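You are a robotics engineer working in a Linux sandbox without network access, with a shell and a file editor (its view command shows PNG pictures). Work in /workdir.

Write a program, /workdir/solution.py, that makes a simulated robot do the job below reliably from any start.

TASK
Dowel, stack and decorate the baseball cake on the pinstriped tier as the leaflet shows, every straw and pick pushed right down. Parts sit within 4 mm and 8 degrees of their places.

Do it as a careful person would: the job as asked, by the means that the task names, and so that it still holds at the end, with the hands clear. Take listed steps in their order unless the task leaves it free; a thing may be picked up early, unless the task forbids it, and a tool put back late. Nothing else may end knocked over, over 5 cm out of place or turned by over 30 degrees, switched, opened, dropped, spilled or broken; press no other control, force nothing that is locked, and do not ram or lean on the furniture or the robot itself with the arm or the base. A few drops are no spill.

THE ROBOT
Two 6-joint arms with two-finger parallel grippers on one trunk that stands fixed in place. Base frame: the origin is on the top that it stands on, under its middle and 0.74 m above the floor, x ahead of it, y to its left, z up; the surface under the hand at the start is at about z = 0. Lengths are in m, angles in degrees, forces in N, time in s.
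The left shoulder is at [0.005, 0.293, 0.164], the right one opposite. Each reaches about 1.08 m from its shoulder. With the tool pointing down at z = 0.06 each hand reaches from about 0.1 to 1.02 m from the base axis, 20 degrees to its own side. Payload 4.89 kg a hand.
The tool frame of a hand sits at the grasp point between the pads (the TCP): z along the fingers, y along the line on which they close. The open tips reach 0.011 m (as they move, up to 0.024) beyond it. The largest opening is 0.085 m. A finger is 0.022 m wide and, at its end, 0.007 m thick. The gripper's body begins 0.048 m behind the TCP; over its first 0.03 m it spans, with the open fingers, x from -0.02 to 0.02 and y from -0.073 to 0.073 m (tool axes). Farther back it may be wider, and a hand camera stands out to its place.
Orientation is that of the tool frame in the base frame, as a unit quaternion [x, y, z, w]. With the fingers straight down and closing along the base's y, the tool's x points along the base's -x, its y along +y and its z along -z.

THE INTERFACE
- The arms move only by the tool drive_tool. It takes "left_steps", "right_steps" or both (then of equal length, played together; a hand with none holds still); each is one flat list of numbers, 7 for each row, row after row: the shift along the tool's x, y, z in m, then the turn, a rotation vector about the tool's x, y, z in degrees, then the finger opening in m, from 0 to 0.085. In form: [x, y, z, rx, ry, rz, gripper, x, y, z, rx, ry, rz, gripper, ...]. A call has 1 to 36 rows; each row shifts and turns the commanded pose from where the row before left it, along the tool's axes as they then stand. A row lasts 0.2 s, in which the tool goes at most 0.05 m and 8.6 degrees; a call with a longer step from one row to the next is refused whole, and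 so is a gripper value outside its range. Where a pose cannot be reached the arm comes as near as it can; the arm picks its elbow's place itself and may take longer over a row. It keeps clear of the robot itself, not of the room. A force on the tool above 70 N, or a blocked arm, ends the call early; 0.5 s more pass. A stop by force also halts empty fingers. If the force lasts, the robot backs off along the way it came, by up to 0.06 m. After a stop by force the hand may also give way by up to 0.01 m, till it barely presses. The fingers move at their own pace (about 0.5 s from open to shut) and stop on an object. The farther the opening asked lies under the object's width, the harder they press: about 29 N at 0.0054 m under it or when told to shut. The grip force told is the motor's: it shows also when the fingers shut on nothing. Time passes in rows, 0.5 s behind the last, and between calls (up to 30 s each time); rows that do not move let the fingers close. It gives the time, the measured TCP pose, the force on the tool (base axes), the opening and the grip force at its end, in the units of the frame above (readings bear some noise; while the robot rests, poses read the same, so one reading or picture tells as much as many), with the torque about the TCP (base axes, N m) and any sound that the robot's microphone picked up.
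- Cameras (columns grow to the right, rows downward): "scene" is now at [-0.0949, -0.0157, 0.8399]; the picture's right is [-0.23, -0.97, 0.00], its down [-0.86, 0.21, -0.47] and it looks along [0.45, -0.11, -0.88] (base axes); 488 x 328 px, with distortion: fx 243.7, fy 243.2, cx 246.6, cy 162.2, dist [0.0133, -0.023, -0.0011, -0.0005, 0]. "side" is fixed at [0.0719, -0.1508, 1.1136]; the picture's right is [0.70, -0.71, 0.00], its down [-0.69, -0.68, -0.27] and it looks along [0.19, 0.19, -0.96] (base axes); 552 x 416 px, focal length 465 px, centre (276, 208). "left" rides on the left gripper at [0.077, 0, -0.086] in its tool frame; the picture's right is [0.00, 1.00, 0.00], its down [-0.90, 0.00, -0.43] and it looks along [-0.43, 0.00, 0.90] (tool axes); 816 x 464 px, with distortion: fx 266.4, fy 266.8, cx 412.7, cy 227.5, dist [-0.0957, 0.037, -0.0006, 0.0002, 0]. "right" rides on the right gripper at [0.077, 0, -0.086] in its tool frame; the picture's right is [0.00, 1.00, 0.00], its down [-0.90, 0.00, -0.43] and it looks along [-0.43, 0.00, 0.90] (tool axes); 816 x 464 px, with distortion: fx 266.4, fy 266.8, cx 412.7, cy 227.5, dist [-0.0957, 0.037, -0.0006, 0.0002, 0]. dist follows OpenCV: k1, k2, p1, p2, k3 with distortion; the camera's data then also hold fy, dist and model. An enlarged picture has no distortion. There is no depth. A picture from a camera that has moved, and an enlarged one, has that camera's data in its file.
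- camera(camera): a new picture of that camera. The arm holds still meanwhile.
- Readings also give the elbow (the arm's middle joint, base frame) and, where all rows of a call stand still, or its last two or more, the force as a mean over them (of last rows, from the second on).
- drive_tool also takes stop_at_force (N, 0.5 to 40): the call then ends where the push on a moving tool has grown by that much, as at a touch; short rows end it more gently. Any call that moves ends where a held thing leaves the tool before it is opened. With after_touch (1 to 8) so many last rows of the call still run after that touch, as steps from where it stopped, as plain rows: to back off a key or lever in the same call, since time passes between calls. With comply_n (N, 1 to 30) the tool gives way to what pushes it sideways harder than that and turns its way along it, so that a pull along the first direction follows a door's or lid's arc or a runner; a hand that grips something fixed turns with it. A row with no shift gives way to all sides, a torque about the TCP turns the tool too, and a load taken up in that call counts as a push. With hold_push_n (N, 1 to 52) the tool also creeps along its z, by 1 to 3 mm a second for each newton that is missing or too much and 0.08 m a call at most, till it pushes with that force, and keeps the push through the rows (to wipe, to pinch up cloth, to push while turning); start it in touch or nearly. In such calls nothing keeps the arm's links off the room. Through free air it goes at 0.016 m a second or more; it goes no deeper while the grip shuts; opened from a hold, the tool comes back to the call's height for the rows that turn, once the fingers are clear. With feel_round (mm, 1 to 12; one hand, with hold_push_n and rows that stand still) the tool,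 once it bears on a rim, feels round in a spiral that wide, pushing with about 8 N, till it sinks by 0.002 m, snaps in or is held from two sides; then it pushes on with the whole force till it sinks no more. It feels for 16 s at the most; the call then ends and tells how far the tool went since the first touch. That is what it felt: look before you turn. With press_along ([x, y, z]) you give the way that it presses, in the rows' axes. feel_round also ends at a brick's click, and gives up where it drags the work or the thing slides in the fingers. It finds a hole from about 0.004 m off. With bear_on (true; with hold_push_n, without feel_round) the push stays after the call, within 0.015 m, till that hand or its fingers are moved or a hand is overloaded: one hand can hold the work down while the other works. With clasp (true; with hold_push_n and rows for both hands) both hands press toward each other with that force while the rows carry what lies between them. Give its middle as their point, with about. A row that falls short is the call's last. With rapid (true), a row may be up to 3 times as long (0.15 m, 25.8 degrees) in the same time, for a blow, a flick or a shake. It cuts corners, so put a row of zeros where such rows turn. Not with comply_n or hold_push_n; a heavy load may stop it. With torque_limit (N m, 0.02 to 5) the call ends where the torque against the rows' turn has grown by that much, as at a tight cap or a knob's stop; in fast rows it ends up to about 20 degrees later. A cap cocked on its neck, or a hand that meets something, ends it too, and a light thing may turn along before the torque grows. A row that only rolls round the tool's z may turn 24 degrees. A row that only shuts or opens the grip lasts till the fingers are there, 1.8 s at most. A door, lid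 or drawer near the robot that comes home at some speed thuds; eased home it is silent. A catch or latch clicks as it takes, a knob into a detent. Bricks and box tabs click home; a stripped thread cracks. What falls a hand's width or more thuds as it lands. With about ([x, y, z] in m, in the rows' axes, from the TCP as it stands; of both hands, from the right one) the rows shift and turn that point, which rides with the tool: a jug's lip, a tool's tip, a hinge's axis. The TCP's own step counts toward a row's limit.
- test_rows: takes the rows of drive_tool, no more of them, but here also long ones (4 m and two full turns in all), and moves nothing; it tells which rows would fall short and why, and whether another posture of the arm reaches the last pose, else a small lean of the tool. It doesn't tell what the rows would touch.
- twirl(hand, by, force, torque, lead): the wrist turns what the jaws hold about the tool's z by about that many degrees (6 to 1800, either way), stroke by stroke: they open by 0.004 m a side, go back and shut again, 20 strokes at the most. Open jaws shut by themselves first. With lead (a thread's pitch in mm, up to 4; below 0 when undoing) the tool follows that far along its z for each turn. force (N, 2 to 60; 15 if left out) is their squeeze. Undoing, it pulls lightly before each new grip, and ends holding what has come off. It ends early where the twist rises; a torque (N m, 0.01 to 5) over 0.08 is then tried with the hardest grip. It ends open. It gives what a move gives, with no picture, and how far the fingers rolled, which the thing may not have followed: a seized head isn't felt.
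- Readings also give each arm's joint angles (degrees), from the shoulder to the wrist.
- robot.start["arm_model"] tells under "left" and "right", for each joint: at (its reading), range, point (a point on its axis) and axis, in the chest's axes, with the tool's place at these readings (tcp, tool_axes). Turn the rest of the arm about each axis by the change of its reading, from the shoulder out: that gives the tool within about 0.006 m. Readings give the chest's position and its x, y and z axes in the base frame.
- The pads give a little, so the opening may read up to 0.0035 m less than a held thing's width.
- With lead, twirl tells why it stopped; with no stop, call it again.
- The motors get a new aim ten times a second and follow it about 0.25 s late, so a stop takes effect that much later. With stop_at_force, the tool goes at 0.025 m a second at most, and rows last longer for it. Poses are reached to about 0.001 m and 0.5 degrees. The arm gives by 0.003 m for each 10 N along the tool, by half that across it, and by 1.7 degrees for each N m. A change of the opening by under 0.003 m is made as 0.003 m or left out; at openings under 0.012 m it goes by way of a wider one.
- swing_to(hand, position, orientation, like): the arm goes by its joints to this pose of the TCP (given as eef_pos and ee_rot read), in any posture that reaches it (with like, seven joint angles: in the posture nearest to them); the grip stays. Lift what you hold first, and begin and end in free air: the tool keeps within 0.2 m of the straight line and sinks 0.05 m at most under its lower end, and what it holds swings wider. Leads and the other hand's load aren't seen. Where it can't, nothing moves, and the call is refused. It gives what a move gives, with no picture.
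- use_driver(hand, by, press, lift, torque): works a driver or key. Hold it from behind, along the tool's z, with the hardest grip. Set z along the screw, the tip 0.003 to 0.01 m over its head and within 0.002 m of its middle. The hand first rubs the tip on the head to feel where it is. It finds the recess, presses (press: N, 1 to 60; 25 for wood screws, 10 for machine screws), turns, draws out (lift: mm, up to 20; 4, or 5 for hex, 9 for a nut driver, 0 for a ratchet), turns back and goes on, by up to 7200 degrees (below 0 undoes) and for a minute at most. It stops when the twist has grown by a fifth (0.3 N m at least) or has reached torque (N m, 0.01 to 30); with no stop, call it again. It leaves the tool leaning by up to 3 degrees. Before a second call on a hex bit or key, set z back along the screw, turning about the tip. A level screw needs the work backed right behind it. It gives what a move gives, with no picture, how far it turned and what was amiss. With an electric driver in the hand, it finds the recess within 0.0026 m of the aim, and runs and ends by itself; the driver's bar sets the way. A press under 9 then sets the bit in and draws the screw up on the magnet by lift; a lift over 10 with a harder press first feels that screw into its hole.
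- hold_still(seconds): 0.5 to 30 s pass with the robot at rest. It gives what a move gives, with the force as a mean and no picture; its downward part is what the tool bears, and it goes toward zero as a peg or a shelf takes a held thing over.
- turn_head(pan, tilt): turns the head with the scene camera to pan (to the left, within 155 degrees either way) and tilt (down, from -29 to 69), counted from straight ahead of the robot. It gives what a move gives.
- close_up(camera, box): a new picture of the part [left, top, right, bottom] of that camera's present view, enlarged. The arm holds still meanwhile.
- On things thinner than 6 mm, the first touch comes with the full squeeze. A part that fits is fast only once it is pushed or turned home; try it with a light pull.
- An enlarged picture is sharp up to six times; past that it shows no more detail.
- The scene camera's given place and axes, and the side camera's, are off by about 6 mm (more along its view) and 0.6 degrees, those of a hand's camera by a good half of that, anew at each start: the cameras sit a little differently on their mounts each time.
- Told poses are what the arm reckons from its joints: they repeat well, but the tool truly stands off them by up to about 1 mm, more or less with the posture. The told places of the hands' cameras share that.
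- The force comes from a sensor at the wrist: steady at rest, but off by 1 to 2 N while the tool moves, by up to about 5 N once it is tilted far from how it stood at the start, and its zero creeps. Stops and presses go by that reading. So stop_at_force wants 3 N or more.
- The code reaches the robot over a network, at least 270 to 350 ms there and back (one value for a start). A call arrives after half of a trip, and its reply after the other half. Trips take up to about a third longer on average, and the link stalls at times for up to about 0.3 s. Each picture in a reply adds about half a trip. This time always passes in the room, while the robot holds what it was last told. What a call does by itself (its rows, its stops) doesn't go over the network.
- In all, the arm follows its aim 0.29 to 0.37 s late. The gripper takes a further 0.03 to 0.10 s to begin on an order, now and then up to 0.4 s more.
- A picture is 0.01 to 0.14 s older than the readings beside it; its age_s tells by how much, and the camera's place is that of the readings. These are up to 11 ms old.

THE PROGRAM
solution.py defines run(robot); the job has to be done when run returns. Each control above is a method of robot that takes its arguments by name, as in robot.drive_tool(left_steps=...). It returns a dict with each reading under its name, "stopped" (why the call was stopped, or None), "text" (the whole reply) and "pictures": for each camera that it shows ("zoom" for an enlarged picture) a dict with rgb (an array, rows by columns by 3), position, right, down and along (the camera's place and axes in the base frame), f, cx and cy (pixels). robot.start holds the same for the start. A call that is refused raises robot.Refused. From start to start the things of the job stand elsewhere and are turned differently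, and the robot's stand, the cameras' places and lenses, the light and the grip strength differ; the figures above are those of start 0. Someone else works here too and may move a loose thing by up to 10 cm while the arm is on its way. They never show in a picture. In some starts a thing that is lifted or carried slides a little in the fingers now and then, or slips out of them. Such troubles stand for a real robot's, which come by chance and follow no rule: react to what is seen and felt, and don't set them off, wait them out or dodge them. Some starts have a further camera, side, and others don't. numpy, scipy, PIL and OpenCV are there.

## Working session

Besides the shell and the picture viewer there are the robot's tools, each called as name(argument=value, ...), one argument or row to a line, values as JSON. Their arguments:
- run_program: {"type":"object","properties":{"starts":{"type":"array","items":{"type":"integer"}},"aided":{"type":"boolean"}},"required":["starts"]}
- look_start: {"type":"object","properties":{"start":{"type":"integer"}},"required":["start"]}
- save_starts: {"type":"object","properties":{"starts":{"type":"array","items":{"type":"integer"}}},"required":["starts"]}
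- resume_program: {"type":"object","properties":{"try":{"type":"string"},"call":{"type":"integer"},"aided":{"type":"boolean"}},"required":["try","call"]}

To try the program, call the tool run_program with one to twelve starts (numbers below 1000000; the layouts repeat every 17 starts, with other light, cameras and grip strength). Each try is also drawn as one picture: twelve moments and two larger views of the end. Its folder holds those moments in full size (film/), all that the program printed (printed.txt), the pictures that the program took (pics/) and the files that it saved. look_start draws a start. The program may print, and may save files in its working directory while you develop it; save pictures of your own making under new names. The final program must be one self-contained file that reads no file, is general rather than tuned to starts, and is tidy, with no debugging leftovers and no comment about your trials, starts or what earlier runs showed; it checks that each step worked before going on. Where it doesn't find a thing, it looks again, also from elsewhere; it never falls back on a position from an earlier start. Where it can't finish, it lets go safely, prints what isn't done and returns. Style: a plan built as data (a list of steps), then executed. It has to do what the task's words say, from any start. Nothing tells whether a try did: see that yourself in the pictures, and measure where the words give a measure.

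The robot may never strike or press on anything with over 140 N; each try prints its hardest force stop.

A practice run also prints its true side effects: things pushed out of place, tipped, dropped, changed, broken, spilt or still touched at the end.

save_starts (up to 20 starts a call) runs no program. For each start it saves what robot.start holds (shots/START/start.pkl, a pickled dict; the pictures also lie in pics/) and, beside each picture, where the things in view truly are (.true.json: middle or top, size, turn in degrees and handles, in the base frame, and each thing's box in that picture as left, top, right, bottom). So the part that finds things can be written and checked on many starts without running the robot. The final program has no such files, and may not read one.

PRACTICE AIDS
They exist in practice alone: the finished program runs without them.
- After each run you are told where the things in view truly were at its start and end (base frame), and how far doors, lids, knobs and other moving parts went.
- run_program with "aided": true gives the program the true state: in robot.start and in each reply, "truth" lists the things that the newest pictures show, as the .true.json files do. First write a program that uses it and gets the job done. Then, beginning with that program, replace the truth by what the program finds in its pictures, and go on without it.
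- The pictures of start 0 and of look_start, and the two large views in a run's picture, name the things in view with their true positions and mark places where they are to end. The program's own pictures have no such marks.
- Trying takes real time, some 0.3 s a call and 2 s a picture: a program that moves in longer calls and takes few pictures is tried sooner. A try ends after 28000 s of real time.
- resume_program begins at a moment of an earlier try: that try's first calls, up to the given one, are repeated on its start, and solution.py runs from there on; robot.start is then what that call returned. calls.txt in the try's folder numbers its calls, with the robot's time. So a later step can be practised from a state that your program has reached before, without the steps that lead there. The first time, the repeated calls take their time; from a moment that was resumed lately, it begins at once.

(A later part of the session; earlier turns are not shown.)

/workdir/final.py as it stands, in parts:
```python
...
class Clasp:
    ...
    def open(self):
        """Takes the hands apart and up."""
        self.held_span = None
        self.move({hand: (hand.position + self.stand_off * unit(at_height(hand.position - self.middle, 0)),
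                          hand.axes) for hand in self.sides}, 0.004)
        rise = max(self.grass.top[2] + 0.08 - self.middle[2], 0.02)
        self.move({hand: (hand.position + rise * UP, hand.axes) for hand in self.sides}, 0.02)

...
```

View /workdir/v/a.png

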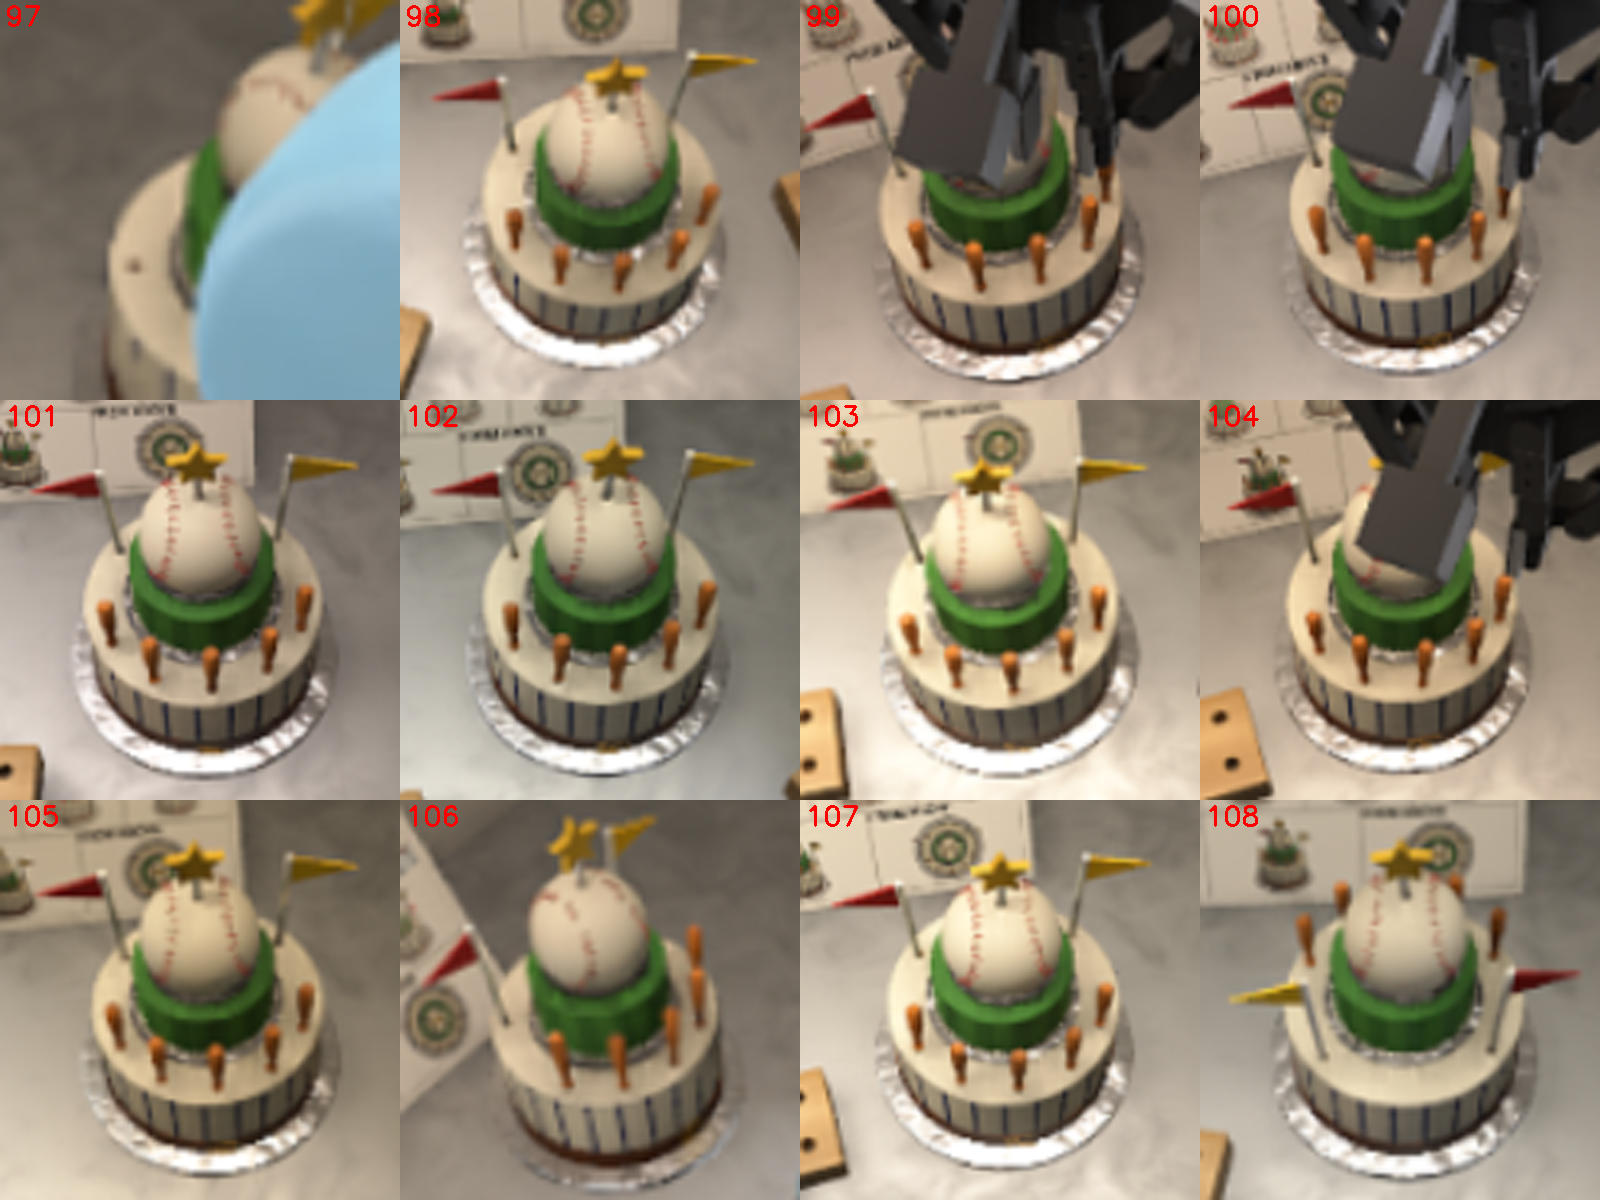

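```bash
cd /workdir; cp final.py solution.py; python3 -c "import ast;ast.parse(open('solution.py').read());print('ok')"; cat src/p9z_plan.py | tail -130
```

```text
ok


# ---------------------------------------------------------------- the plan

@dataclass
class Step:
    name: str
    perform: callable
    rehearse: callable = None
    arguments: tuple = ()
    concerns: tuple = ()        # what is looked at anew before another attempt
    attempts: int = 4
    vital: bool = True          # whether the later steps build on it
    berth: float = 0.0          # more room for the shoulders while places are only roughly known


def stick_steps(kind, tier, holes, turn=0.0):
    return [Step(f'{kind} {number}' if len(holes) > 1 else kind, set_stick, rehearse_stick,
                 (Seat(kind, tier, hole, turn),), (kind, 'base', tier), vital=kind in RACKS[0])
            for number, hole in enumerate(holes, 1)]


PLAN = [
    Step('finding the parts', find_things, attempts=2, berth=0.003),
    Step('checking the cameras', check_cameras, berth=0.003),
    Step('measuring the parts', measure_things, berth=0.002),
    *stick_steps('long straw', 'base', STRAW_HOLES),
    *stick_steps('rod', 'base', [np.zeros(3)]),
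    Step('grass tier', stack_grass, rehearse_grass, concerns=('base', 'grass'), attempts=8),
    *stick_steps('short straw', 'grass', GRASS_HOLES),
    Step('ball', stack_ball, rehearse_ball, concerns=('base', 'ball'), attempts=8),
    *stick_steps('candle', 'base', CANDLE_HOLES),
    *stick_steps('red pennant', 'base', PENNANT_HOLES[:1], -90),
    *stick_steps('yellow pennant', 'base', PENNANT_HOLES[1:], 90),
    *stick_steps('star', 'ball', [np.zeros(3)], 90),
]


def let_go(rig):
    """Sets down whatever a hand still holds, on what lies under it."""
    for hand in rig.hands:
        if hand.held and hand.gripping:
            hand.feel(at_height(hand.position, 0.03), step=0.002)
        if hand.held:
            hand.release(min(hand.width + 0.02, 0.085))
            hand.rise(0.05)


def review(rig, kinds):
    """Looks anew at these tiers, and at the racks of these sticks."""
    for kind in dict.fromkeys(kinds):
        things = rig.all(kind) if kind in TOPS else [stick.on for stick in rig.all(kind, placed=False)]
        for thing in things[:1]:
            try:
                examine(rig.hands, thing)
            except Trouble as trouble:
                print(trouble)


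def clear_hands(rig):
    """Lets go, and takes any hand that is near the cake up and away."""
    let_go(rig)
    for hand, base in itertools.product(rig.hands, rig.all('base')):
        hand.keep_clear(base.foot + np.outer((0.05, 0.15, 0.25), UP), np.full(3, 0.14))


def achieve(rig, steps):
    """Tries the first of the steps till it has worked; tells whether it has."""
    step = steps[0]
    rig.give_berth(step.berth)
    for attempt in range(step.attempts):
        note('==', step.name)  # dev
        try:
            let_go(rig)
            if attempt:
                review(rig, step.concerns)
            if step.rehearse:
                make_room(rig, steps)
            step.perform(rig, *step.arguments)
            save_world(rig, 'w_' + step.name.replace(' ', '_'))  # dev
            return True
        except (Trouble, ValueError, IndexError, cv2.error) as trouble:
            print(f'{step.name}: {trouble}')
            note('TROUBLE', trouble, '' if isinstance(trouble, Trouble) else __import__('traceback').format_exc())  # dev
            if isinstance(trouble, OutOfReach):
                rig.give_berth(step.berth - 0.003)
    return False


def run(robot):
    rig = Rig(robot)
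    DEV['rig'] = rig  # dev
    left_to_do = list(PLAN)
    left_to_do = DEV.get('resume', lambda rig, steps: steps)(rig, left_to_do)  # dev
    left_out = []
    while left_to_do:
        if achieve(rig, left_to_do):
            left_to_do.pop(0)
        elif left_to_do[0].vital:
            break
        else:
            left_out.append(left_to_do.pop(0))
    try:
        clear_hands(rig)
    except Trouble as trouble:
        print(f'clearing the hands: {trouble}')
    undone = [step.name for step in left_out + left_to_do]
    print('not done: ' + ', '.join(undone) if undone else 'done')
```

run_program(
  starts=[109,110,111,112,113,114,115,116,117,118,119,120],
  aided=false,
)

```text
start 109: the program ran to its end; ended at 996 s after 408 calls; force stops 0; side effects: none; picture: runs/080_start109/film.png
truly, at the start (base frame, m): pinstriped tier middle [0.352, -0.223, 0.054], turned -90.0 degrees; grass tier middle [0.442, 0.009, 0.031], turned -87.0 degrees; baseball tier middle [0.517, -0.555, 0.039], turned -144.0 degrees; long dowel straw middle [0.238, -0.054, 0.067], turned 86.0 degrees; long dowel straw middle [0.291, 0.034, 0.067], turned 86.0 degrees; long dowel straw middle [0.288, -0.011, 0.067], turned 86.0 degrees; long dowel straw middle [0.284, -0.057, 0.067], turned 86.0 degrees; centre rod middle [0.295, 0.08, 0.099], turned 86.0 degrees; bat candle middle [0.331, -0.486, 0.063], turned 95.0 degrees; bat candle middle [0.335, -0.532, 0.063], turned 95.0 degrees; bat candle middle [0.339, -0.578, 0.063], turned 95.0 degrees; bat candle middle [0.343, -0.624, 0.063], turned 95.0 degrees; bat candle middle [0.381, -0.528, 0.063], turned 95.0 degrees; pennant middle [0.375, -0.454, 0.072], turned 95.0 degrees; pennant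 middle [0.392, -0.648, 0.072], turned -85.0 degrees; star topper middle [0.385, -0.574, 0.061], turned -85.0 degrees
truly, at the end (base frame, m): pinstriped tier middle [0.352, -0.223, 0.054], turned -90.0 degrees; grass tier middle [0.353, -0.223, 0.138], turned -90.0 degrees; baseball tier middle [0.353, -0.222, 0.208], turned -90.0 degrees; long dowel straw middle [0.382, -0.254, 0.059], turned 45.0 degrees; long dowel straw middle [0.321, -0.193, 0.059], turned 79.0 degrees; long dowel straw middle [0.321, -0.254, 0.059], turned 44.0 degrees; long dowel straw middle [0.382, -0.193, 0.059], turned 66.0 degrees; short dowel straw middle [0.385, -0.224, 0.14], turned 101.0 degrees; short dowel straw middle [0.338, -0.196, 0.14], turned 99.0 degrees; short dowel straw middle [0.337, -0.25, 0.14], turned 76.0 degrees; centre rod middle [0.352, -0.223, 0.106], turned 70.0 degrees; bat candle middle [0.267, -0.222, 0.128], turned 27.0 degrees; bat candle middle [0.279, -0.269, 0.128], turned -85.0 degrees; bat candle middle [0.279, -0.177, 0.128], turned 85.0 degrees; bat candle middle [0.314, -0.148, 0.128], turned 175.0 degrees; bat candle middle [0.315, -0.301, 0.128], turned 94.0 degrees
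done

start 110: the program ran to its end; ended at 1601 s after 680 calls; force stops 0; side effects: none; picture: runs/080_start110/film.png
truly, at the start (base frame, m): pinstriped tier middle [0.369, -0.425, 0.054], turned -89.0 degrees; grass tier middle [0.428, -0.161, 0.031], turned -80.0 degrees; baseball tier middle [0.439, -0.676, 0.039], turned 46.0 degrees; long dowel straw middle [0.264, -0.253, 0.067], turned 94.0 degrees; long dowel straw middle [0.304, -0.158, 0.067], turned 94.0 degrees; long dowel straw middle [0.307, -0.204, 0.067], turned 94.0 degrees; long dowel straw middle [0.31, -0.25, 0.067], turned 94.0 degrees; short dowel straw middle [0.255, -0.116, 0.049], turned 94.0 degrees; short dowel straw middle [0.258, -0.161, 0.049], turned 94.0 degrees; short dowel straw middle [0.261, -0.207, 0.049], turned 94.0 degrees; centre rod middle [0.3, -0.112, 0.099], turned 94.0 degrees; bat candle middle [0.172, -0.625, 0.063], turned 98.0 degrees; bat candle middle [0.178, -0.671, 0.063], turned 98.0 degrees; bat candle middle [0.184, -0.717, 0.063], turned 98.0 degrees; bat candle middle [0.19, -0.762, 0.063], turned 98.0 degrees; bat candle middle [0.223, -0.665, 0.063], turned 98.0 degrees
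truly, at the end (base frame, m): pinstriped tier middle [0.369, -0.425, 0.054], turned -89.0 degrees; grass tier middle [0.369, -0.424, 0.138], turned -89.0 degrees; baseball tier middle [0.368, -0.423, 0.208], turned -91.0 degrees; long dowel straw middle [0.4, -0.455, 0.059], turned 57.0 degrees; long dowel straw middle [0.338, -0.395, 0.059], turned 49.0 degrees; long dowel straw middle [0.339, -0.456, 0.059], turned 43.0 degrees; long dowel straw middle [0.399, -0.394, 0.059], turned 66.0 degrees; short dowel straw middle [0.401, -0.424, 0.14], turned 99.0 degrees; short dowel straw middle [0.353, -0.398, 0.14], turned 70.0 degrees; short dowel straw middle [0.354, -0.451, 0.14], turned 35.0 degrees; centre rod middle [0.369, -0.425, 0.106], turned 28.0 degrees; bat candle middle [0.283, -0.429, 0.128], turned -116.0 degrees; bat candle middle [0.297, -0.472, 0.128], turned -72.0 degrees; bat candle middle [0.333, -0.504, 0.128], turned -63.0 degrees; bat candle middle [0.33, -0.349, 0.128], turned -152.0 degrees; bat candle middle [0.295, -0.381, 0.128], turned -71.0 degrees
grass tier: the grass tier has slipped out
yellow pennant: the yellow pennant has swung too far
yellow pennant: the yellow pennant is not where it was
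yellow pennant: the yellow pennant is not where it was
yellow pennant: the yellow pennant is not where it was
star: the star is not where it was
star: the star is not where it was
star: the star is not where it was
star: the star is not where it was
not done: yellow pennant, star

start 111: the program ran to its end; ended at 1018 s after 409 calls; force stops 0; side effects: none; picture: runs/080_start111/film.png
truly, at the start (base frame, m): pinstriped tier middle [0.389, -0.124, 0.054], turned -90.0 degrees; grass tier middle [0.433, 0.146, 0.031], turned -93.0 degrees; baseball tier middle [0.566, -0.334, 0.039], turned -18.0 degrees; long dowel straw middle [0.197, 0.059, 0.067], turned 107.0 degrees; long dowel straw middle [0.214, 0.16, 0.067], turned 107.0 degrees; long dowel straw middle [0.227, 0.116, 0.067], turned 107.0 degrees; long dowel straw middle [0.241, 0.072, 0.067], turned 107.0 degrees; short dowel straw middle [0.157, 0.191, 0.049], turned 107.0 degrees; short dowel straw middle [0.17, 0.147, 0.049], turned 107.0 degrees; short dowel straw middle [0.183, 0.103, 0.049], turned 107.0 degrees; centre rod middle [0.201, 0.204, 0.099], turned 107.0 degrees; bat candle middle [0.289, -0.353, 0.063], turned 84.0 degrees; bat candle middle [0.284, -0.399, 0.063], turned 84.0 degrees; bat candle middle [0.279, -0.445, 0.063], turned 84.0 degrees; bat candle middle [0.274, -0.49, 0.063], turned 84.0 degrees; bat candle middle [0.33, -0.404, 0.063], turned 84.0 degrees
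truly, at the end (base frame, m): pinstriped tier middle [0.389, -0.125, 0.054], turned -90.0 degrees; grass tier middle [0.39, -0.126, 0.138], turned -91.0 degrees; baseball tier middle [0.39, -0.127, 0.208], turned -89.0 degrees; long dowel straw middle [0.42, -0.155, 0.059], turned 98.0 degrees; long dowel straw middle [0.359, -0.095, 0.059], turned 88.0 degrees; long dowel straw middle [0.358, -0.155, 0.059], turned 91.0 degrees; long dowel straw middle [0.42, -0.094, 0.059], turned 102.0 degrees; short dowel straw middle [0.421, -0.126, 0.14], turned 112.0 degrees; short dowel straw middle [0.374, -0.099, 0.14], turned 107.0 degrees; short dowel straw middle [0.374, -0.153, 0.14], turned 78.0 degrees; centre rod middle [0.389, -0.125, 0.106], turned 83.0 degrees; bat candle middle [0.351, -0.202, 0.128], turned 134.0 degrees; bat candle middle [0.318, -0.17, 0.128], turned 94.0 degrees; bat candle middle [0.301, -0.124, 0.128], turned -45.0 degrees; bat candle middle [0.316, -0.079, 0.128], turned -126.0 degrees; bat candle middle [0.352, -0.048, 0.128], turned 104.0 degrees
done

start 112: the program ran to its end; ended at 1155 s after 464 calls; force stops 0; side effects: none; picture: runs/080_start112/film.png
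truly, at the start (base frame, m): pinstriped tier middle [0.333, -0.119, 0.054], turned 95.0 degrees; grass tier middle [0.362, 0.116, 0.031], turned -82.0 degrees; baseball tier middle [0.465, -0.385, 0.039], turned -29.0 degrees; long dowel straw middle [0.175, 0.063, 0.067], turned 104.0 degrees; long dowel straw middle [0.198, 0.163, 0.067], turned 104.0 degrees; long dowel straw middle [0.209, 0.118, 0.067], turned 104.0 degrees; long dowel straw middle [0.22, 0.073, 0.067], turned 104.0 degrees; short dowel straw middle [0.142, 0.197, 0.049], turned 104.0 degrees; short dowel straw middle [0.153, 0.152, 0.049], turned 104.0 degrees; short dowel straw middle [0.164, 0.107, 0.049], turned 104.0 degrees; centre rod middle [0.187, 0.208, 0.099], turned 104.0 degrees; bat candle middle [0.261, -0.388, 0.063], turned 68.0 degrees; bat candle middle [0.244, -0.431, 0.063], turned 68.0 degrees; bat candle middle [0.226, -0.474, 0.063], turned 68.0 degrees; bat candle middle [0.209, -0.516, 0.063], turned 68.0 degrees; bat candle middle [0.286, -0.449, 0.063], turned 68.0 degrees
truly, at the end (base frame, m): pinstriped tier middle [0.333, -0.119, 0.053], turned 95.0 degrees; grass tier middle [0.334, -0.12, 0.138], turned -144.0 degrees; baseball tier middle [0.333, -0.121, 0.208], turned 98.0 degrees; long dowel straw middle [0.3, -0.091, 0.059], turned 106.0 degrees; long dowel straw middle [0.366, -0.146, 0.059], turned 84.0 degrees; long dowel straw middle [0.36, -0.086, 0.059], turned 91.0 degrees; long dowel straw middle [0.306, -0.152, 0.059], turned 93.0 degrees; short dowel straw middle [0.353, -0.145, 0.139], turned 146.0 degrees; short dowel straw middle [0.347, -0.092, 0.139], turned 117.0 degrees; short dowel straw middle [0.304, -0.124, 0.139], turned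 67.0 degrees; centre rod middle [0.334, -0.12, 0.106], turned 84.0 degrees; bat candle middle [0.364, -0.038, 0.128], turned 147.0 degrees; bat candle middle [0.411, -0.16, 0.128], turned 5.0 degrees; bat candle middle [0.418, -0.11, 0.128], turned 49.0 degrees; bat candle middle [0.401, -0.067, 0.128], turned 147.0 degrees; bat candle middle [0.378, -0.193, 0.128], turned -76.0 degrees
ball: the ball has slipped out
done

start 113: the program ran to its end; ended at 1086 s after 443 calls; force stops 0; side effects: none; picture: runs/080_start113/film.png
truly, at the start (base frame, m): pinstriped tier middle [0.307, -0.08, 0.054], turned -93.0 degrees; grass tier middle [0.35, 0.181, 0.031], turned -108.0 degrees; baseball tier middle [0.47, -0.316, 0.039], turned 49.0 degrees; long dowel straw middle [0.142, 0.107, 0.067], turned 85.0 degrees; long dowel straw middle [0.197, 0.194, 0.067], turned 85.0 degrees; long dowel straw middle [0.192, 0.148, 0.067], turned 85.0 degrees; long dowel straw middle [0.188, 0.102, 0.067], turned 85.0 degrees; short dowel straw middle [0.155, 0.244, 0.049], turned 85.0 degrees; short dowel straw middle [0.151, 0.198, 0.049], turned 85.0 degrees; short dowel straw middle [0.147, 0.152, 0.049], turned 85.0 degrees; centre rod middle [0.201, 0.24, 0.099], turned 85.0 degrees; bat candle middle [0.228, -0.352, 0.063], turned 108.0 degrees; bat candle middle [0.243, -0.396, 0.063], turned 108.0 degrees; bat candle middle [0.257, -0.44, 0.063], turned 108.0 degrees; bat candle middle [0.272, -0.483, 0.063], turned 108.0 degrees; bat candle middle [0.286, -0.381, 0.063], turned 108.0 degrees
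truly, at the end (base frame, m): pinstriped tier middle [0.306, -0.08, 0.054], turned -93.0 degrees; grass tier middle [0.308, -0.08, 0.138], turned -93.0 degrees; baseball tier middle [0.306, -0.081, 0.208], turned -93.0 degrees; long dowel straw middle [0.335, -0.111, 0.059], turned 88.0 degrees; long dowel straw middle [0.277, -0.048, 0.059], turned 70.0 degrees; long dowel straw middle [0.275, -0.108, 0.059], turned 60.0 degrees; long dowel straw middle [0.339, -0.051, 0.059], turned 85.0 degrees; short dowel straw middle [0.339, -0.081, 0.14], turned 53.0 degrees; short dowel straw middle [0.293, -0.052, 0.14], turned 121.0 degrees; short dowel straw middle [0.291, -0.106, 0.14], turned 76.0 degrees; centre rod middle [0.307, -0.08, 0.106], turned 58.0 degrees; bat candle middle [0.22, -0.075, 0.128], turned -142.0 degrees; bat candle middle [0.233, -0.122, 0.128], turned -84.0 degrees; bat candle middle [0.236, -0.031, 0.128], turned 168.0 degrees; bat candle middle [0.265, -0.157, 0.128], turned 14.0 degrees; bat candle middle [0.272, 0.0, 0.128], turned 99.0 degrees
yellow pennant: the yellow pennant has slipped out
done

start 114: the program ran to its end; ended at 1202 s after 434 calls; force stops 0; side effects: none; picture: runs/080_start114/film.png
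truly, at the start (base frame, m): pinstriped tier middle [0.315, -0.431, 0.054], turned -94.0 degrees; grass tier middle [0.382, -0.194, 0.031], turned -95.0 degrees; baseball tier middle [0.424, -0.78, 0.039], turned 90.0 degrees; long dowel straw middle [0.163, -0.24, 0.067], turned 96.0 degrees; long dowel straw middle [0.199, -0.144, 0.067], turned 96.0 degrees; long dowel straw middle [0.203, -0.189, 0.067], turned 96.0 degrees; long dowel straw middle [0.208, -0.235, 0.067], turned 96.0 degrees; short dowel straw middle [0.148, -0.103, 0.049], turned 96.0 degrees; short dowel straw middle [0.153, -0.148, 0.049], turned 96.0 degrees; short dowel straw middle [0.158, -0.194, 0.049], turned 96.0 degrees; centre rod middle [0.194, -0.098, 0.099], turned 96.0 degrees; bat candle middle [0.113, -0.61, 0.063], turned 93.0 degrees; bat candle middle [0.116, -0.656, 0.063], turned 93.0 degrees; bat candle middle [0.119, -0.702, 0.063], turned 93.0 degrees; bat candle middle [0.122, -0.748, 0.063], turned 93.0 degrees; bat candle middle [0.162, -0.653, 0.063], turned 93.0 degrees
truly, at the end (base frame, m): pinstriped tier middle [0.325, -0.58, 0.054], turned -94.0 degrees; grass tier middle [0.325, -0.579, 0.138], turned -94.0 degrees; baseball tier middle [0.325, -0.581, 0.208], turned -97.0 degrees; long dowel straw middle [0.352, -0.612, 0.059], turned 33.0 degrees; long dowel straw middle [0.296, -0.547, 0.059], turned 28.0 degrees; long dowel straw middle [0.292, -0.607, 0.059], turned 28.0 degrees; long dowel straw middle [0.358, -0.552, 0.059], turned 57.0 degrees; short dowel straw middle [0.356, -0.581, 0.14], turned 52.0 degrees; short dowel straw middle [0.311, -0.55, 0.14], turned 52.0 degrees; short dowel straw middle [0.308, -0.604, 0.14], turned 5.0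 degrees; centre rod middle [0.325, -0.58, 0.106], turned 23.0 degrees; bat candle middle [0.239, -0.573, 0.128], turned -127.0 degrees; bat candle middle [0.25, -0.62, 0.128], turned -85.0 degrees; bat candle middle [0.281, -0.654, 0.128], turned 44.0 degrees; bat candle middle [0.293, -0.501, 0.128], turned 173.0 degrees; bat candle middle [0.255, -0.529, 0.128], turned 124.0 degrees
done

start 115: the program ran to its end; ended at 1044 s after 412 calls; force stops 0; side effects: none; picture: runs/080_start115/film.png
truly, at the start (base frame, m): pinstriped tier middle [0.266, -0.078, 0.054], turned -86.0 degrees; grass tier middle [0.386, 0.207, 0.031], turned -89.0 degrees; baseball tier middle [0.575, -0.311, 0.039], turned 59.0 degrees; long dowel straw middle [0.133, 0.124, 0.067], turned 69.0 degrees; long dowel straw middle [0.209, 0.193, 0.067], turned 69.0 degrees; long dowel straw middle [0.193, 0.15, 0.067], turned 69.0 degrees; long dowel straw middle [0.176, 0.108, 0.067], turned 69.0 degrees; short dowel straw middle [0.183, 0.253, 0.049], turned 69.0 degrees; short dowel straw middle [0.166, 0.21, 0.049], turned 69.0 degrees; short dowel straw middle [0.15, 0.167, 0.049], turned 69.0 degrees; centre rod middle [0.226, 0.236, 0.099], turned 69.0 degrees; bat candle middle [0.244, -0.295, 0.063], turned 104.0 degrees; bat candle middle [0.255, -0.339, 0.063], turned 104.0 degrees; bat candle middle [0.266, -0.384, 0.063], turned 104.0 degrees; bat candle middle [0.277, -0.429, 0.063], turned 104.0 degrees; bat candle middle [0.299, -0.328, 0.063], turned 104.0 degrees
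truly, at the end (base frame, m): pinstriped tier middle [0.265, -0.079, 0.054], turned -86.0 degrees; grass tier middle [0.264, -0.079, 0.138], turned -86.0 degrees; baseball tier middle [0.265, -0.077, 0.208], turned -85.0 degrees; long dowel straw middle [0.294, -0.046, 0.059], turned 77.0 degrees; long dowel straw middle [0.233, -0.051, 0.059], turned 34.0 degrees; long dowel straw middle [0.238, -0.111, 0.059], turned 43.0 degrees; long dowel straw middle [0.298, -0.106, 0.059], turned 54.0 degrees; short dowel straw middle [0.295, -0.076, 0.14], turned 33.0 degrees; short dowel straw middle [0.247, -0.053, 0.14], turned -17.0 degrees; short dowel straw middle [0.251, -0.107, 0.14], turned 73.0 degrees; centre rod middle [0.265, -0.078, 0.106], turned 30.0 degrees; bat candle middle [0.234, -0.159, 0.128], turned 164.0 degrees; bat candle middle [0.196, -0.13, 0.128], turned 103.0 degrees; bat candle middle [0.18, -0.085, 0.128], turned 114.0 degrees; bat candle middle [0.19, -0.039, 0.128], turned -126.0 degrees; bat candle middle [0.222, -0.004, 0.128], turned 104.0 degrees
done

start 116: the program ran to its end; ended at 1116 s after 446 calls; force stops 0; side effects: none; picture: runs/080_start116/film.png
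truly, at the start (base frame, m): pinstriped tier middle [0.365, -0.132, 0.054], turned -88.0 degrees; grass tier middle [0.433, 0.105, 0.031], turned -91.0 degrees; baseball tier middle [0.535, -0.433, 0.039], turned -11.0 degrees; long dowel straw middle [0.217, 0.068, 0.067], turned 84.0 degrees; long dowel straw middle [0.272, 0.155, 0.067], turned 84.0 degrees; long dowel straw middle [0.267, 0.109, 0.067], turned 84.0 degrees; long dowel straw middle [0.263, 0.063, 0.067], turned 84.0 degrees; short dowel straw middle [0.231, 0.205, 0.049], turned 84.0 degrees; short dowel straw middle [0.226, 0.159, 0.049], turned 84.0 degrees; short dowel straw middle [0.222, 0.113, 0.049], turned 84.0 degrees; centre rod middle [0.276, 0.201, 0.099], turned 84.0 degrees; bat candle middle [0.222, -0.362, 0.063], turned 80.0 degrees; bat candle middle [0.214, -0.407, 0.063], turned 80.0 degrees; bat candle middle [0.206, -0.453, 0.063], turned 80.0 degrees; bat candle middle [0.198, -0.498, 0.063], turned 80.0 degrees; bat candle middle [0.26, -0.415, 0.063], turned 80.0 degrees
truly, at the end (base frame, m): pinstriped tier middle [0.365, -0.132, 0.054], turned -88.0 degrees; grass tier middle [0.365, -0.132, 0.138], turned -89.0 degrees; baseball tier middle [0.365, -0.131, 0.208], turned -88.0 degrees; long dowel straw middle [0.396, -0.16, 0.059], turned 83.0 degrees; long dowel straw middle [0.334, -0.102, 0.059], turned 60.0 degrees; long dowel straw middle [0.336, -0.163, 0.059], turned 97.0 degrees; long dowel straw middle [0.395, -0.1, 0.059], turned 87.0 degrees; short dowel straw middle [0.396, -0.131, 0.14], turned 107.0 degrees; short dowel straw middle [0.349, -0.105, 0.14], turned 108.0 degrees; short dowel straw middle [0.35, -0.159, 0.14], turned 38.0 degrees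; centre rod middle [0.365, -0.132, 0.106], turned 55.0 degrees; bat candle middle [0.292, -0.087, 0.128], turned -160.0 degrees; bat candle middle [0.294, -0.181, 0.128], turned -90.0 degrees; bat candle middle [0.28, -0.135, 0.128], turned -137.0 degrees; bat candle middle [0.332, -0.211, 0.128], turned -10.0 degrees; bat candle middle [0.325, -0.055, 0.128], turned 110.0 degrees
grass tier: no free way for the right arm
grass tier: the grass tier is not where it was
grass tier: no free way for the right arm
done

start 117: the program ran to its end; ended at 545 s after 217 calls; force stops 0; side effects: none; picture: runs/080_start117/film.png
truly, at the start (base frame, m): pinstriped tier middle [0.384, -0.128, 0.054], turned -94.0 degrees; grass tier middle [0.404, 0.168, 0.031], turned -86.0 degrees; baseball tier middle [0.518, -0.33, 0.039], turned 94.0 degrees; long dowel straw middle [0.16, 0.064, 0.067], turned 85.0 degrees; long dowel straw middle [0.214, 0.152, 0.067], turned 85.0 degrees; long dowel straw middle [0.21, 0.106, 0.067], turned 85.0 degrees; long dowel straw middle [0.206, 0.061, 0.067], turned 85.0 degrees; short dowel straw middle [0.172, 0.202, 0.049], turned 85.0 degrees; short dowel straw middle [0.168, 0.156, 0.049], turned 85.0 degrees; short dowel straw middle [0.164, 0.11, 0.049], turned 85.0 degrees; centre rod middle [0.218, 0.198, 0.099], turned 85.0 degrees; bat candle middle [0.263, -0.359, 0.063], turned 62.0 degrees; bat candle middle [0.241, -0.4, 0.063], turned 62.0 degrees; bat candle middle [0.22, -0.44, 0.063], turned 62.0 degrees; bat candle middle [0.198, -0.481, 0.063], turned 62.0 degrees; bat candle middle [0.282, -0.422, 0.063], turned 62.0 degrees
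truly, at the end (base frame, m): pinstriped tier middle [0.384, -0.128, 0.054], turned -94.0 degrees; grass tier middle [0.383, -0.13, 0.138], turned -94.0 degrees; baseball tier middle [0.518, -0.33, 0.039], turned 94.0 degrees; long dowel straw middle [0.413, -0.161, 0.059], turned 96.0 degrees; long dowel straw middle [0.356, -0.096, 0.059], turned 73.0 degrees; long dowel straw middle [0.351, -0.157, 0.059], turned 74.0 degrees; long dowel straw middle [0.417, -0.1, 0.059], turned 86.0 degrees; short dowel straw middle [0.17, 0.201, 0.049], turned 85.0 degrees; short dowel straw middle [0.218, 0.1, 0.069], turned 73.0 degrees; short dowel straw middle [0.366, -0.155, 0.14], turned 97.0 degrees; centre rod middle [0.384, -0.129, 0.106], turned 67.0 degrees; bat candle middle [0.263, -0.359, 0.063], turned 62.0 degrees; bat candle middle [0.241, -0.4, 0.063], turned 62.0 degrees; bat candle middle [0.22, -0.44, 0.063], turned 62.0 degrees; bat candle middle [0.198, -0.481, 0.063], turned 62.0 degrees; bat candle middle [0.282, -0.422, 0.063], turned 62.0 degrees
short straw 2: the short straw has slipped out
short straw 2: the short straw is not where it was
short straw 2: the short straw is not where it was
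short straw 2: the short straw is not where it was
not done: short straw 2, short straw 3, ball, candle 1, candle 2, candle 3, candle 4, candle 5, red pennant, yellow pennant, star

start 118: the program ran to its end; ended at 1081 s after 427 calls; force stops 0; side effects: none; picture: runs/080_start118/film.png
truly, at the start (base frame, m): pinstriped tier middle [0.34, -0.032, 0.054], turned -90.0 degrees; grass tier middle [0.435, 0.193, 0.031], turned -85.0 degrees; baseball tier middle [0.588, -0.234, 0.039], turned -64.0 degrees; long dowel straw middle [0.182, 0.147, 0.067], turned 86.0 degrees; long dowel straw middle [0.234, 0.235, 0.067], turned 86.0 degrees; long dowel straw middle [0.231, 0.189, 0.067], turned 86.0 degrees; long dowel straw middle [0.228, 0.144, 0.067], turned 86.0 degrees; short dowel straw middle [0.192, 0.284, 0.049], turned 86.0 degrees; short dowel straw middle [0.188, 0.238, 0.049], turned 86.0 degrees; short dowel straw middle [0.185, 0.193, 0.049], turned 86.0 degrees; centre rod middle [0.237, 0.281, 0.099], turned 86.0 degrees; bat candle middle [0.214, -0.277, 0.063], turned 117.0 degrees; bat candle middle [0.235, -0.318, 0.063], turned 117.0 degrees; bat candle middle [0.256, -0.359, 0.063], turned 117.0 degrees; bat candle middle [0.276, -0.4, 0.063], turned 117.0 degrees; bat candle middle [0.276, -0.297, 0.063], turned 117.0 degrees
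truly, at the end (base frame, m): pinstriped tier middle [0.34, -0.032, 0.054], turned -90.0 degrees; grass tier middle [0.339, -0.034, 0.138], turned -90.0 degrees; baseball tier middle [0.34, -0.032, 0.208], turned -90.0 degrees; long dowel straw middle [0.37, -0.063, 0.059], turned 83.0 degrees; long dowel straw middle [0.309, -0.002, 0.059], turned 56.0 degrees; long dowel straw middle [0.309, -0.063, 0.059], turned 72.0 degrees; long dowel straw middle [0.37, -0.002, 0.059], turned 91.0 degrees; short dowel straw middle [0.37, -0.033, 0.14], turned -24.0 degrees; short dowel straw middle [0.323, -0.007, 0.14], turned 101.0 degrees; short dowel straw middle [0.323, -0.061, 0.14], turned 74.0 degrees; centre rod middle [0.339, -0.033, 0.106], turned 40.0 degrees; bat candle middle [0.266, 0.013, 0.128], turned -173.0 degrees; bat candle middle [0.254, -0.034, 0.128], turned -153.0 degrees; bat candle middle [0.267, -0.078, 0.128], turned -174.0 degrees; bat candle middle [0.302, -0.109, 0.128], turned 166.0 degrees; bat candle middle [0.302, 0.045, 0.128], turned 106.0 degrees
done

start 119: the program ran to its end; ended at 1983 s after 652 calls; force stops 0; side effects: none; picture: runs/080_start119/film.png
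truly, at the start (base frame, m): pinstriped tier middle [0.359, -0.081, 0.054], turned -88.0 degrees; grass tier middle [0.398, 0.171, 0.031], turned -90.0 degrees; baseball tier middle [0.427, -0.385, 0.039], turned -58.0 degrees; long dowel straw middle [0.157, 0.104, 0.067], turned 93.0 degrees; long dowel straw middle [0.197, 0.199, 0.067], turned 93.0 degrees; long dowel straw middle [0.2, 0.153, 0.067], turned 93.0 degrees; long dowel straw middle [0.203, 0.107, 0.067], turned 93.0 degrees; short dowel straw middle [0.148, 0.242, 0.049], turned 93.0 degrees; short dowel straw middle [0.151, 0.196, 0.049], turned 93.0 degrees; short dowel straw middle [0.154, 0.15, 0.049], turned 93.0 degrees; centre rod middle [0.194, 0.245, 0.099], turned 93.0 degrees; bat candle middle [0.159, -0.284, 0.063], turned 118.0 degrees; bat candle middle [0.181, -0.325, 0.063], turned 118.0 degrees; bat candle middle [0.202, -0.365, 0.063], turned 118.0 degrees; bat candle middle [0.224, -0.406, 0.063], turned 118.0 degrees; bat candle middle [0.221, -0.303, 0.063], turned 118.0 degrees
truly, at the end (base frame, m): pinstriped tier middle [0.359, -0.081, 0.054], turned -88.0 degrees; grass tier middle [0.36, -0.08, 0.138], turned -89.0 degrees; baseball tier middle [0.53, -0.391, 0.041], turned -93.0 degrees; long dowel straw middle [0.39, -0.11, 0.059], turned 92.0 degrees; long dowel straw middle [0.328, -0.051, 0.059], turned 75.0 degrees; long dowel straw middle [0.329, -0.112, 0.059], turned 83.0 degrees; long dowel straw middle [0.388, -0.049, 0.059], turned 91.0 degrees; short dowel straw middle [0.391, -0.079, 0.14], turned 70.0 degrees; short dowel straw middle [0.343, -0.053, 0.14], turned 134.0 degrees; short dowel straw middle [0.345, -0.107, 0.14], turned 91.0 degrees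; centre rod middle [0.359, -0.081, 0.106], turned 57.0 degrees; bat candle middle [0.159, -0.284, 0.063], turned 118.0 degrees; bat candle middle [0.181, -0.325, 0.063], turned 118.0 degrees; bat candle middle [0.202, -0.365, 0.063], turned 118.0 degrees; bat candle middle [0.224, -0.406, 0.063], turned 118.0 degrees; bat candle middle [0.221, -0.303, 0.063], turned 118.0 degrees
ball: the ball has slipped out
ball: the ball has slipped out
ball: the ball has slipped out
ball: the ball has slipped out
ball: the ball has slipped out
ball: the ball has slipped out
ball: the ball does not stand up
ball: the ball has slipped out
not done: ball, candle 1, candle 2, candle 3, candle 4, candle 5, red pennant, yellow pennant, star

start 120: the program ran to its end; ended at 1023 s after 422 calls; force stops 0; side effects: none; picture: runs/080_start120/film.png
truly, at the start (base frame, m): pinstriped tier middle [0.329, -0.012, 0.054], turned -91.0 degrees; grass tier middle [0.416, 0.222, 0.031], turned -84.0 degrees; baseball tier middle [0.577, -0.231, 0.039], turned -160.0 degrees; long dowel straw middle [0.234, 0.173, 0.067], turned 93.0 degrees; long dowel straw middle [0.276, 0.267, 0.067], turned 93.0 degrees; long dowel straw middle [0.278, 0.221, 0.067], turned 93.0 degrees; long dowel straw middle [0.28, 0.175, 0.067], turned 93.0 degrees; short dowel straw middle [0.228, 0.311, 0.049], turned 93.0 degrees; short dowel straw middle [0.23, 0.265, 0.049], turned 93.0 degrees; short dowel straw middle [0.232, 0.219, 0.049], turned 93.0 degrees; centre rod middle [0.274, 0.313, 0.099], turned 93.0 degrees; bat candle middle [0.266, -0.213, 0.063], turned 61.0 degrees; bat candle middle [0.244, -0.253, 0.063], turned 61.0 degrees; bat candle middle [0.221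, -0.294, 0.063], turned 61.0 degrees; bat candle middle [0.199, -0.334, 0.063], turned 61.0 degrees; bat candle middle [0.284, -0.275, 0.063], turned 61.0 degrees
truly, at the end (base frame, m): pinstriped tier middle [0.329, -0.012, 0.054], turned -91.0 degrees; grass tier middle [0.33, -0.012, 0.138], turned -91.0 degrees; baseball tier middle [0.329, -0.012, 0.208], turned -93.0 degrees; long dowel straw middle [0.359, -0.043, 0.059], turned 80.0 degrees; long dowel straw middle [0.299, 0.019, 0.059], turned 52.0 degrees; long dowel straw middle [0.297, -0.042, 0.059], turned 59.0 degrees; long dowel straw middle [0.36, 0.018, 0.059], turned 85.0 degrees; short dowel straw middle [0.362, -0.013, 0.14], turned 40.0 degrees; short dowel straw middle [0.315, 0.015, 0.14], turned 97.0 degrees; short dowel straw middle [0.314, -0.038, 0.14], turned 26.0 degrees; centre rod middle [0.329, -0.012, 0.106], turned 44.0 degrees; bat candle middle [0.293, 0.066, 0.128], turned -179.0 degrees; bat candle middle [0.256, 0.035, 0.128], turned -9.0 degrees; bat candle middle [0.255, -0.056, 0.128], turned -169.0 degrees; bat candle middle [0.243, -0.011, 0.128], turned 112.0 degrees; bat candle middle [0.29, -0.089, 0.128], turned 91.0 degrees
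done
```

```bash
cd /workdir; ls runs/080_start117 runs/080_start117/pics | tail -30; tail -5 runs/080_start117/calls.txt | cut -c1-200; cmp final.py solution.py && echo same
```

```text
211_zoom.json
211_zoom.png
218_zoom.json
218_zoom.png
220_zoom.json
220_zoom.png
230_zoom.json
230_zoom.png
233_zoom.json
233_zoom.png
235_zoom.json
235_zoom.png
239_zoom.json
239_zoom.png
241_zoom.json
241_zoom.png
243_zoom.json
243_zoom.png
245_zoom.json
245_zoom.png
247_zoom.json
247_zoom.png
250_zoom.json
250_zoom.png
252_zoom.json
252_zoom.png
254_zoom.json
254_zoom.png
256_zoom.json
256_zoom.png
213 536.6 s drive_tool
214 536.9 s close_up
215 540.2 s drive_tool
216 540.6 s close_up
217 544.5 s drive_tool
same
```

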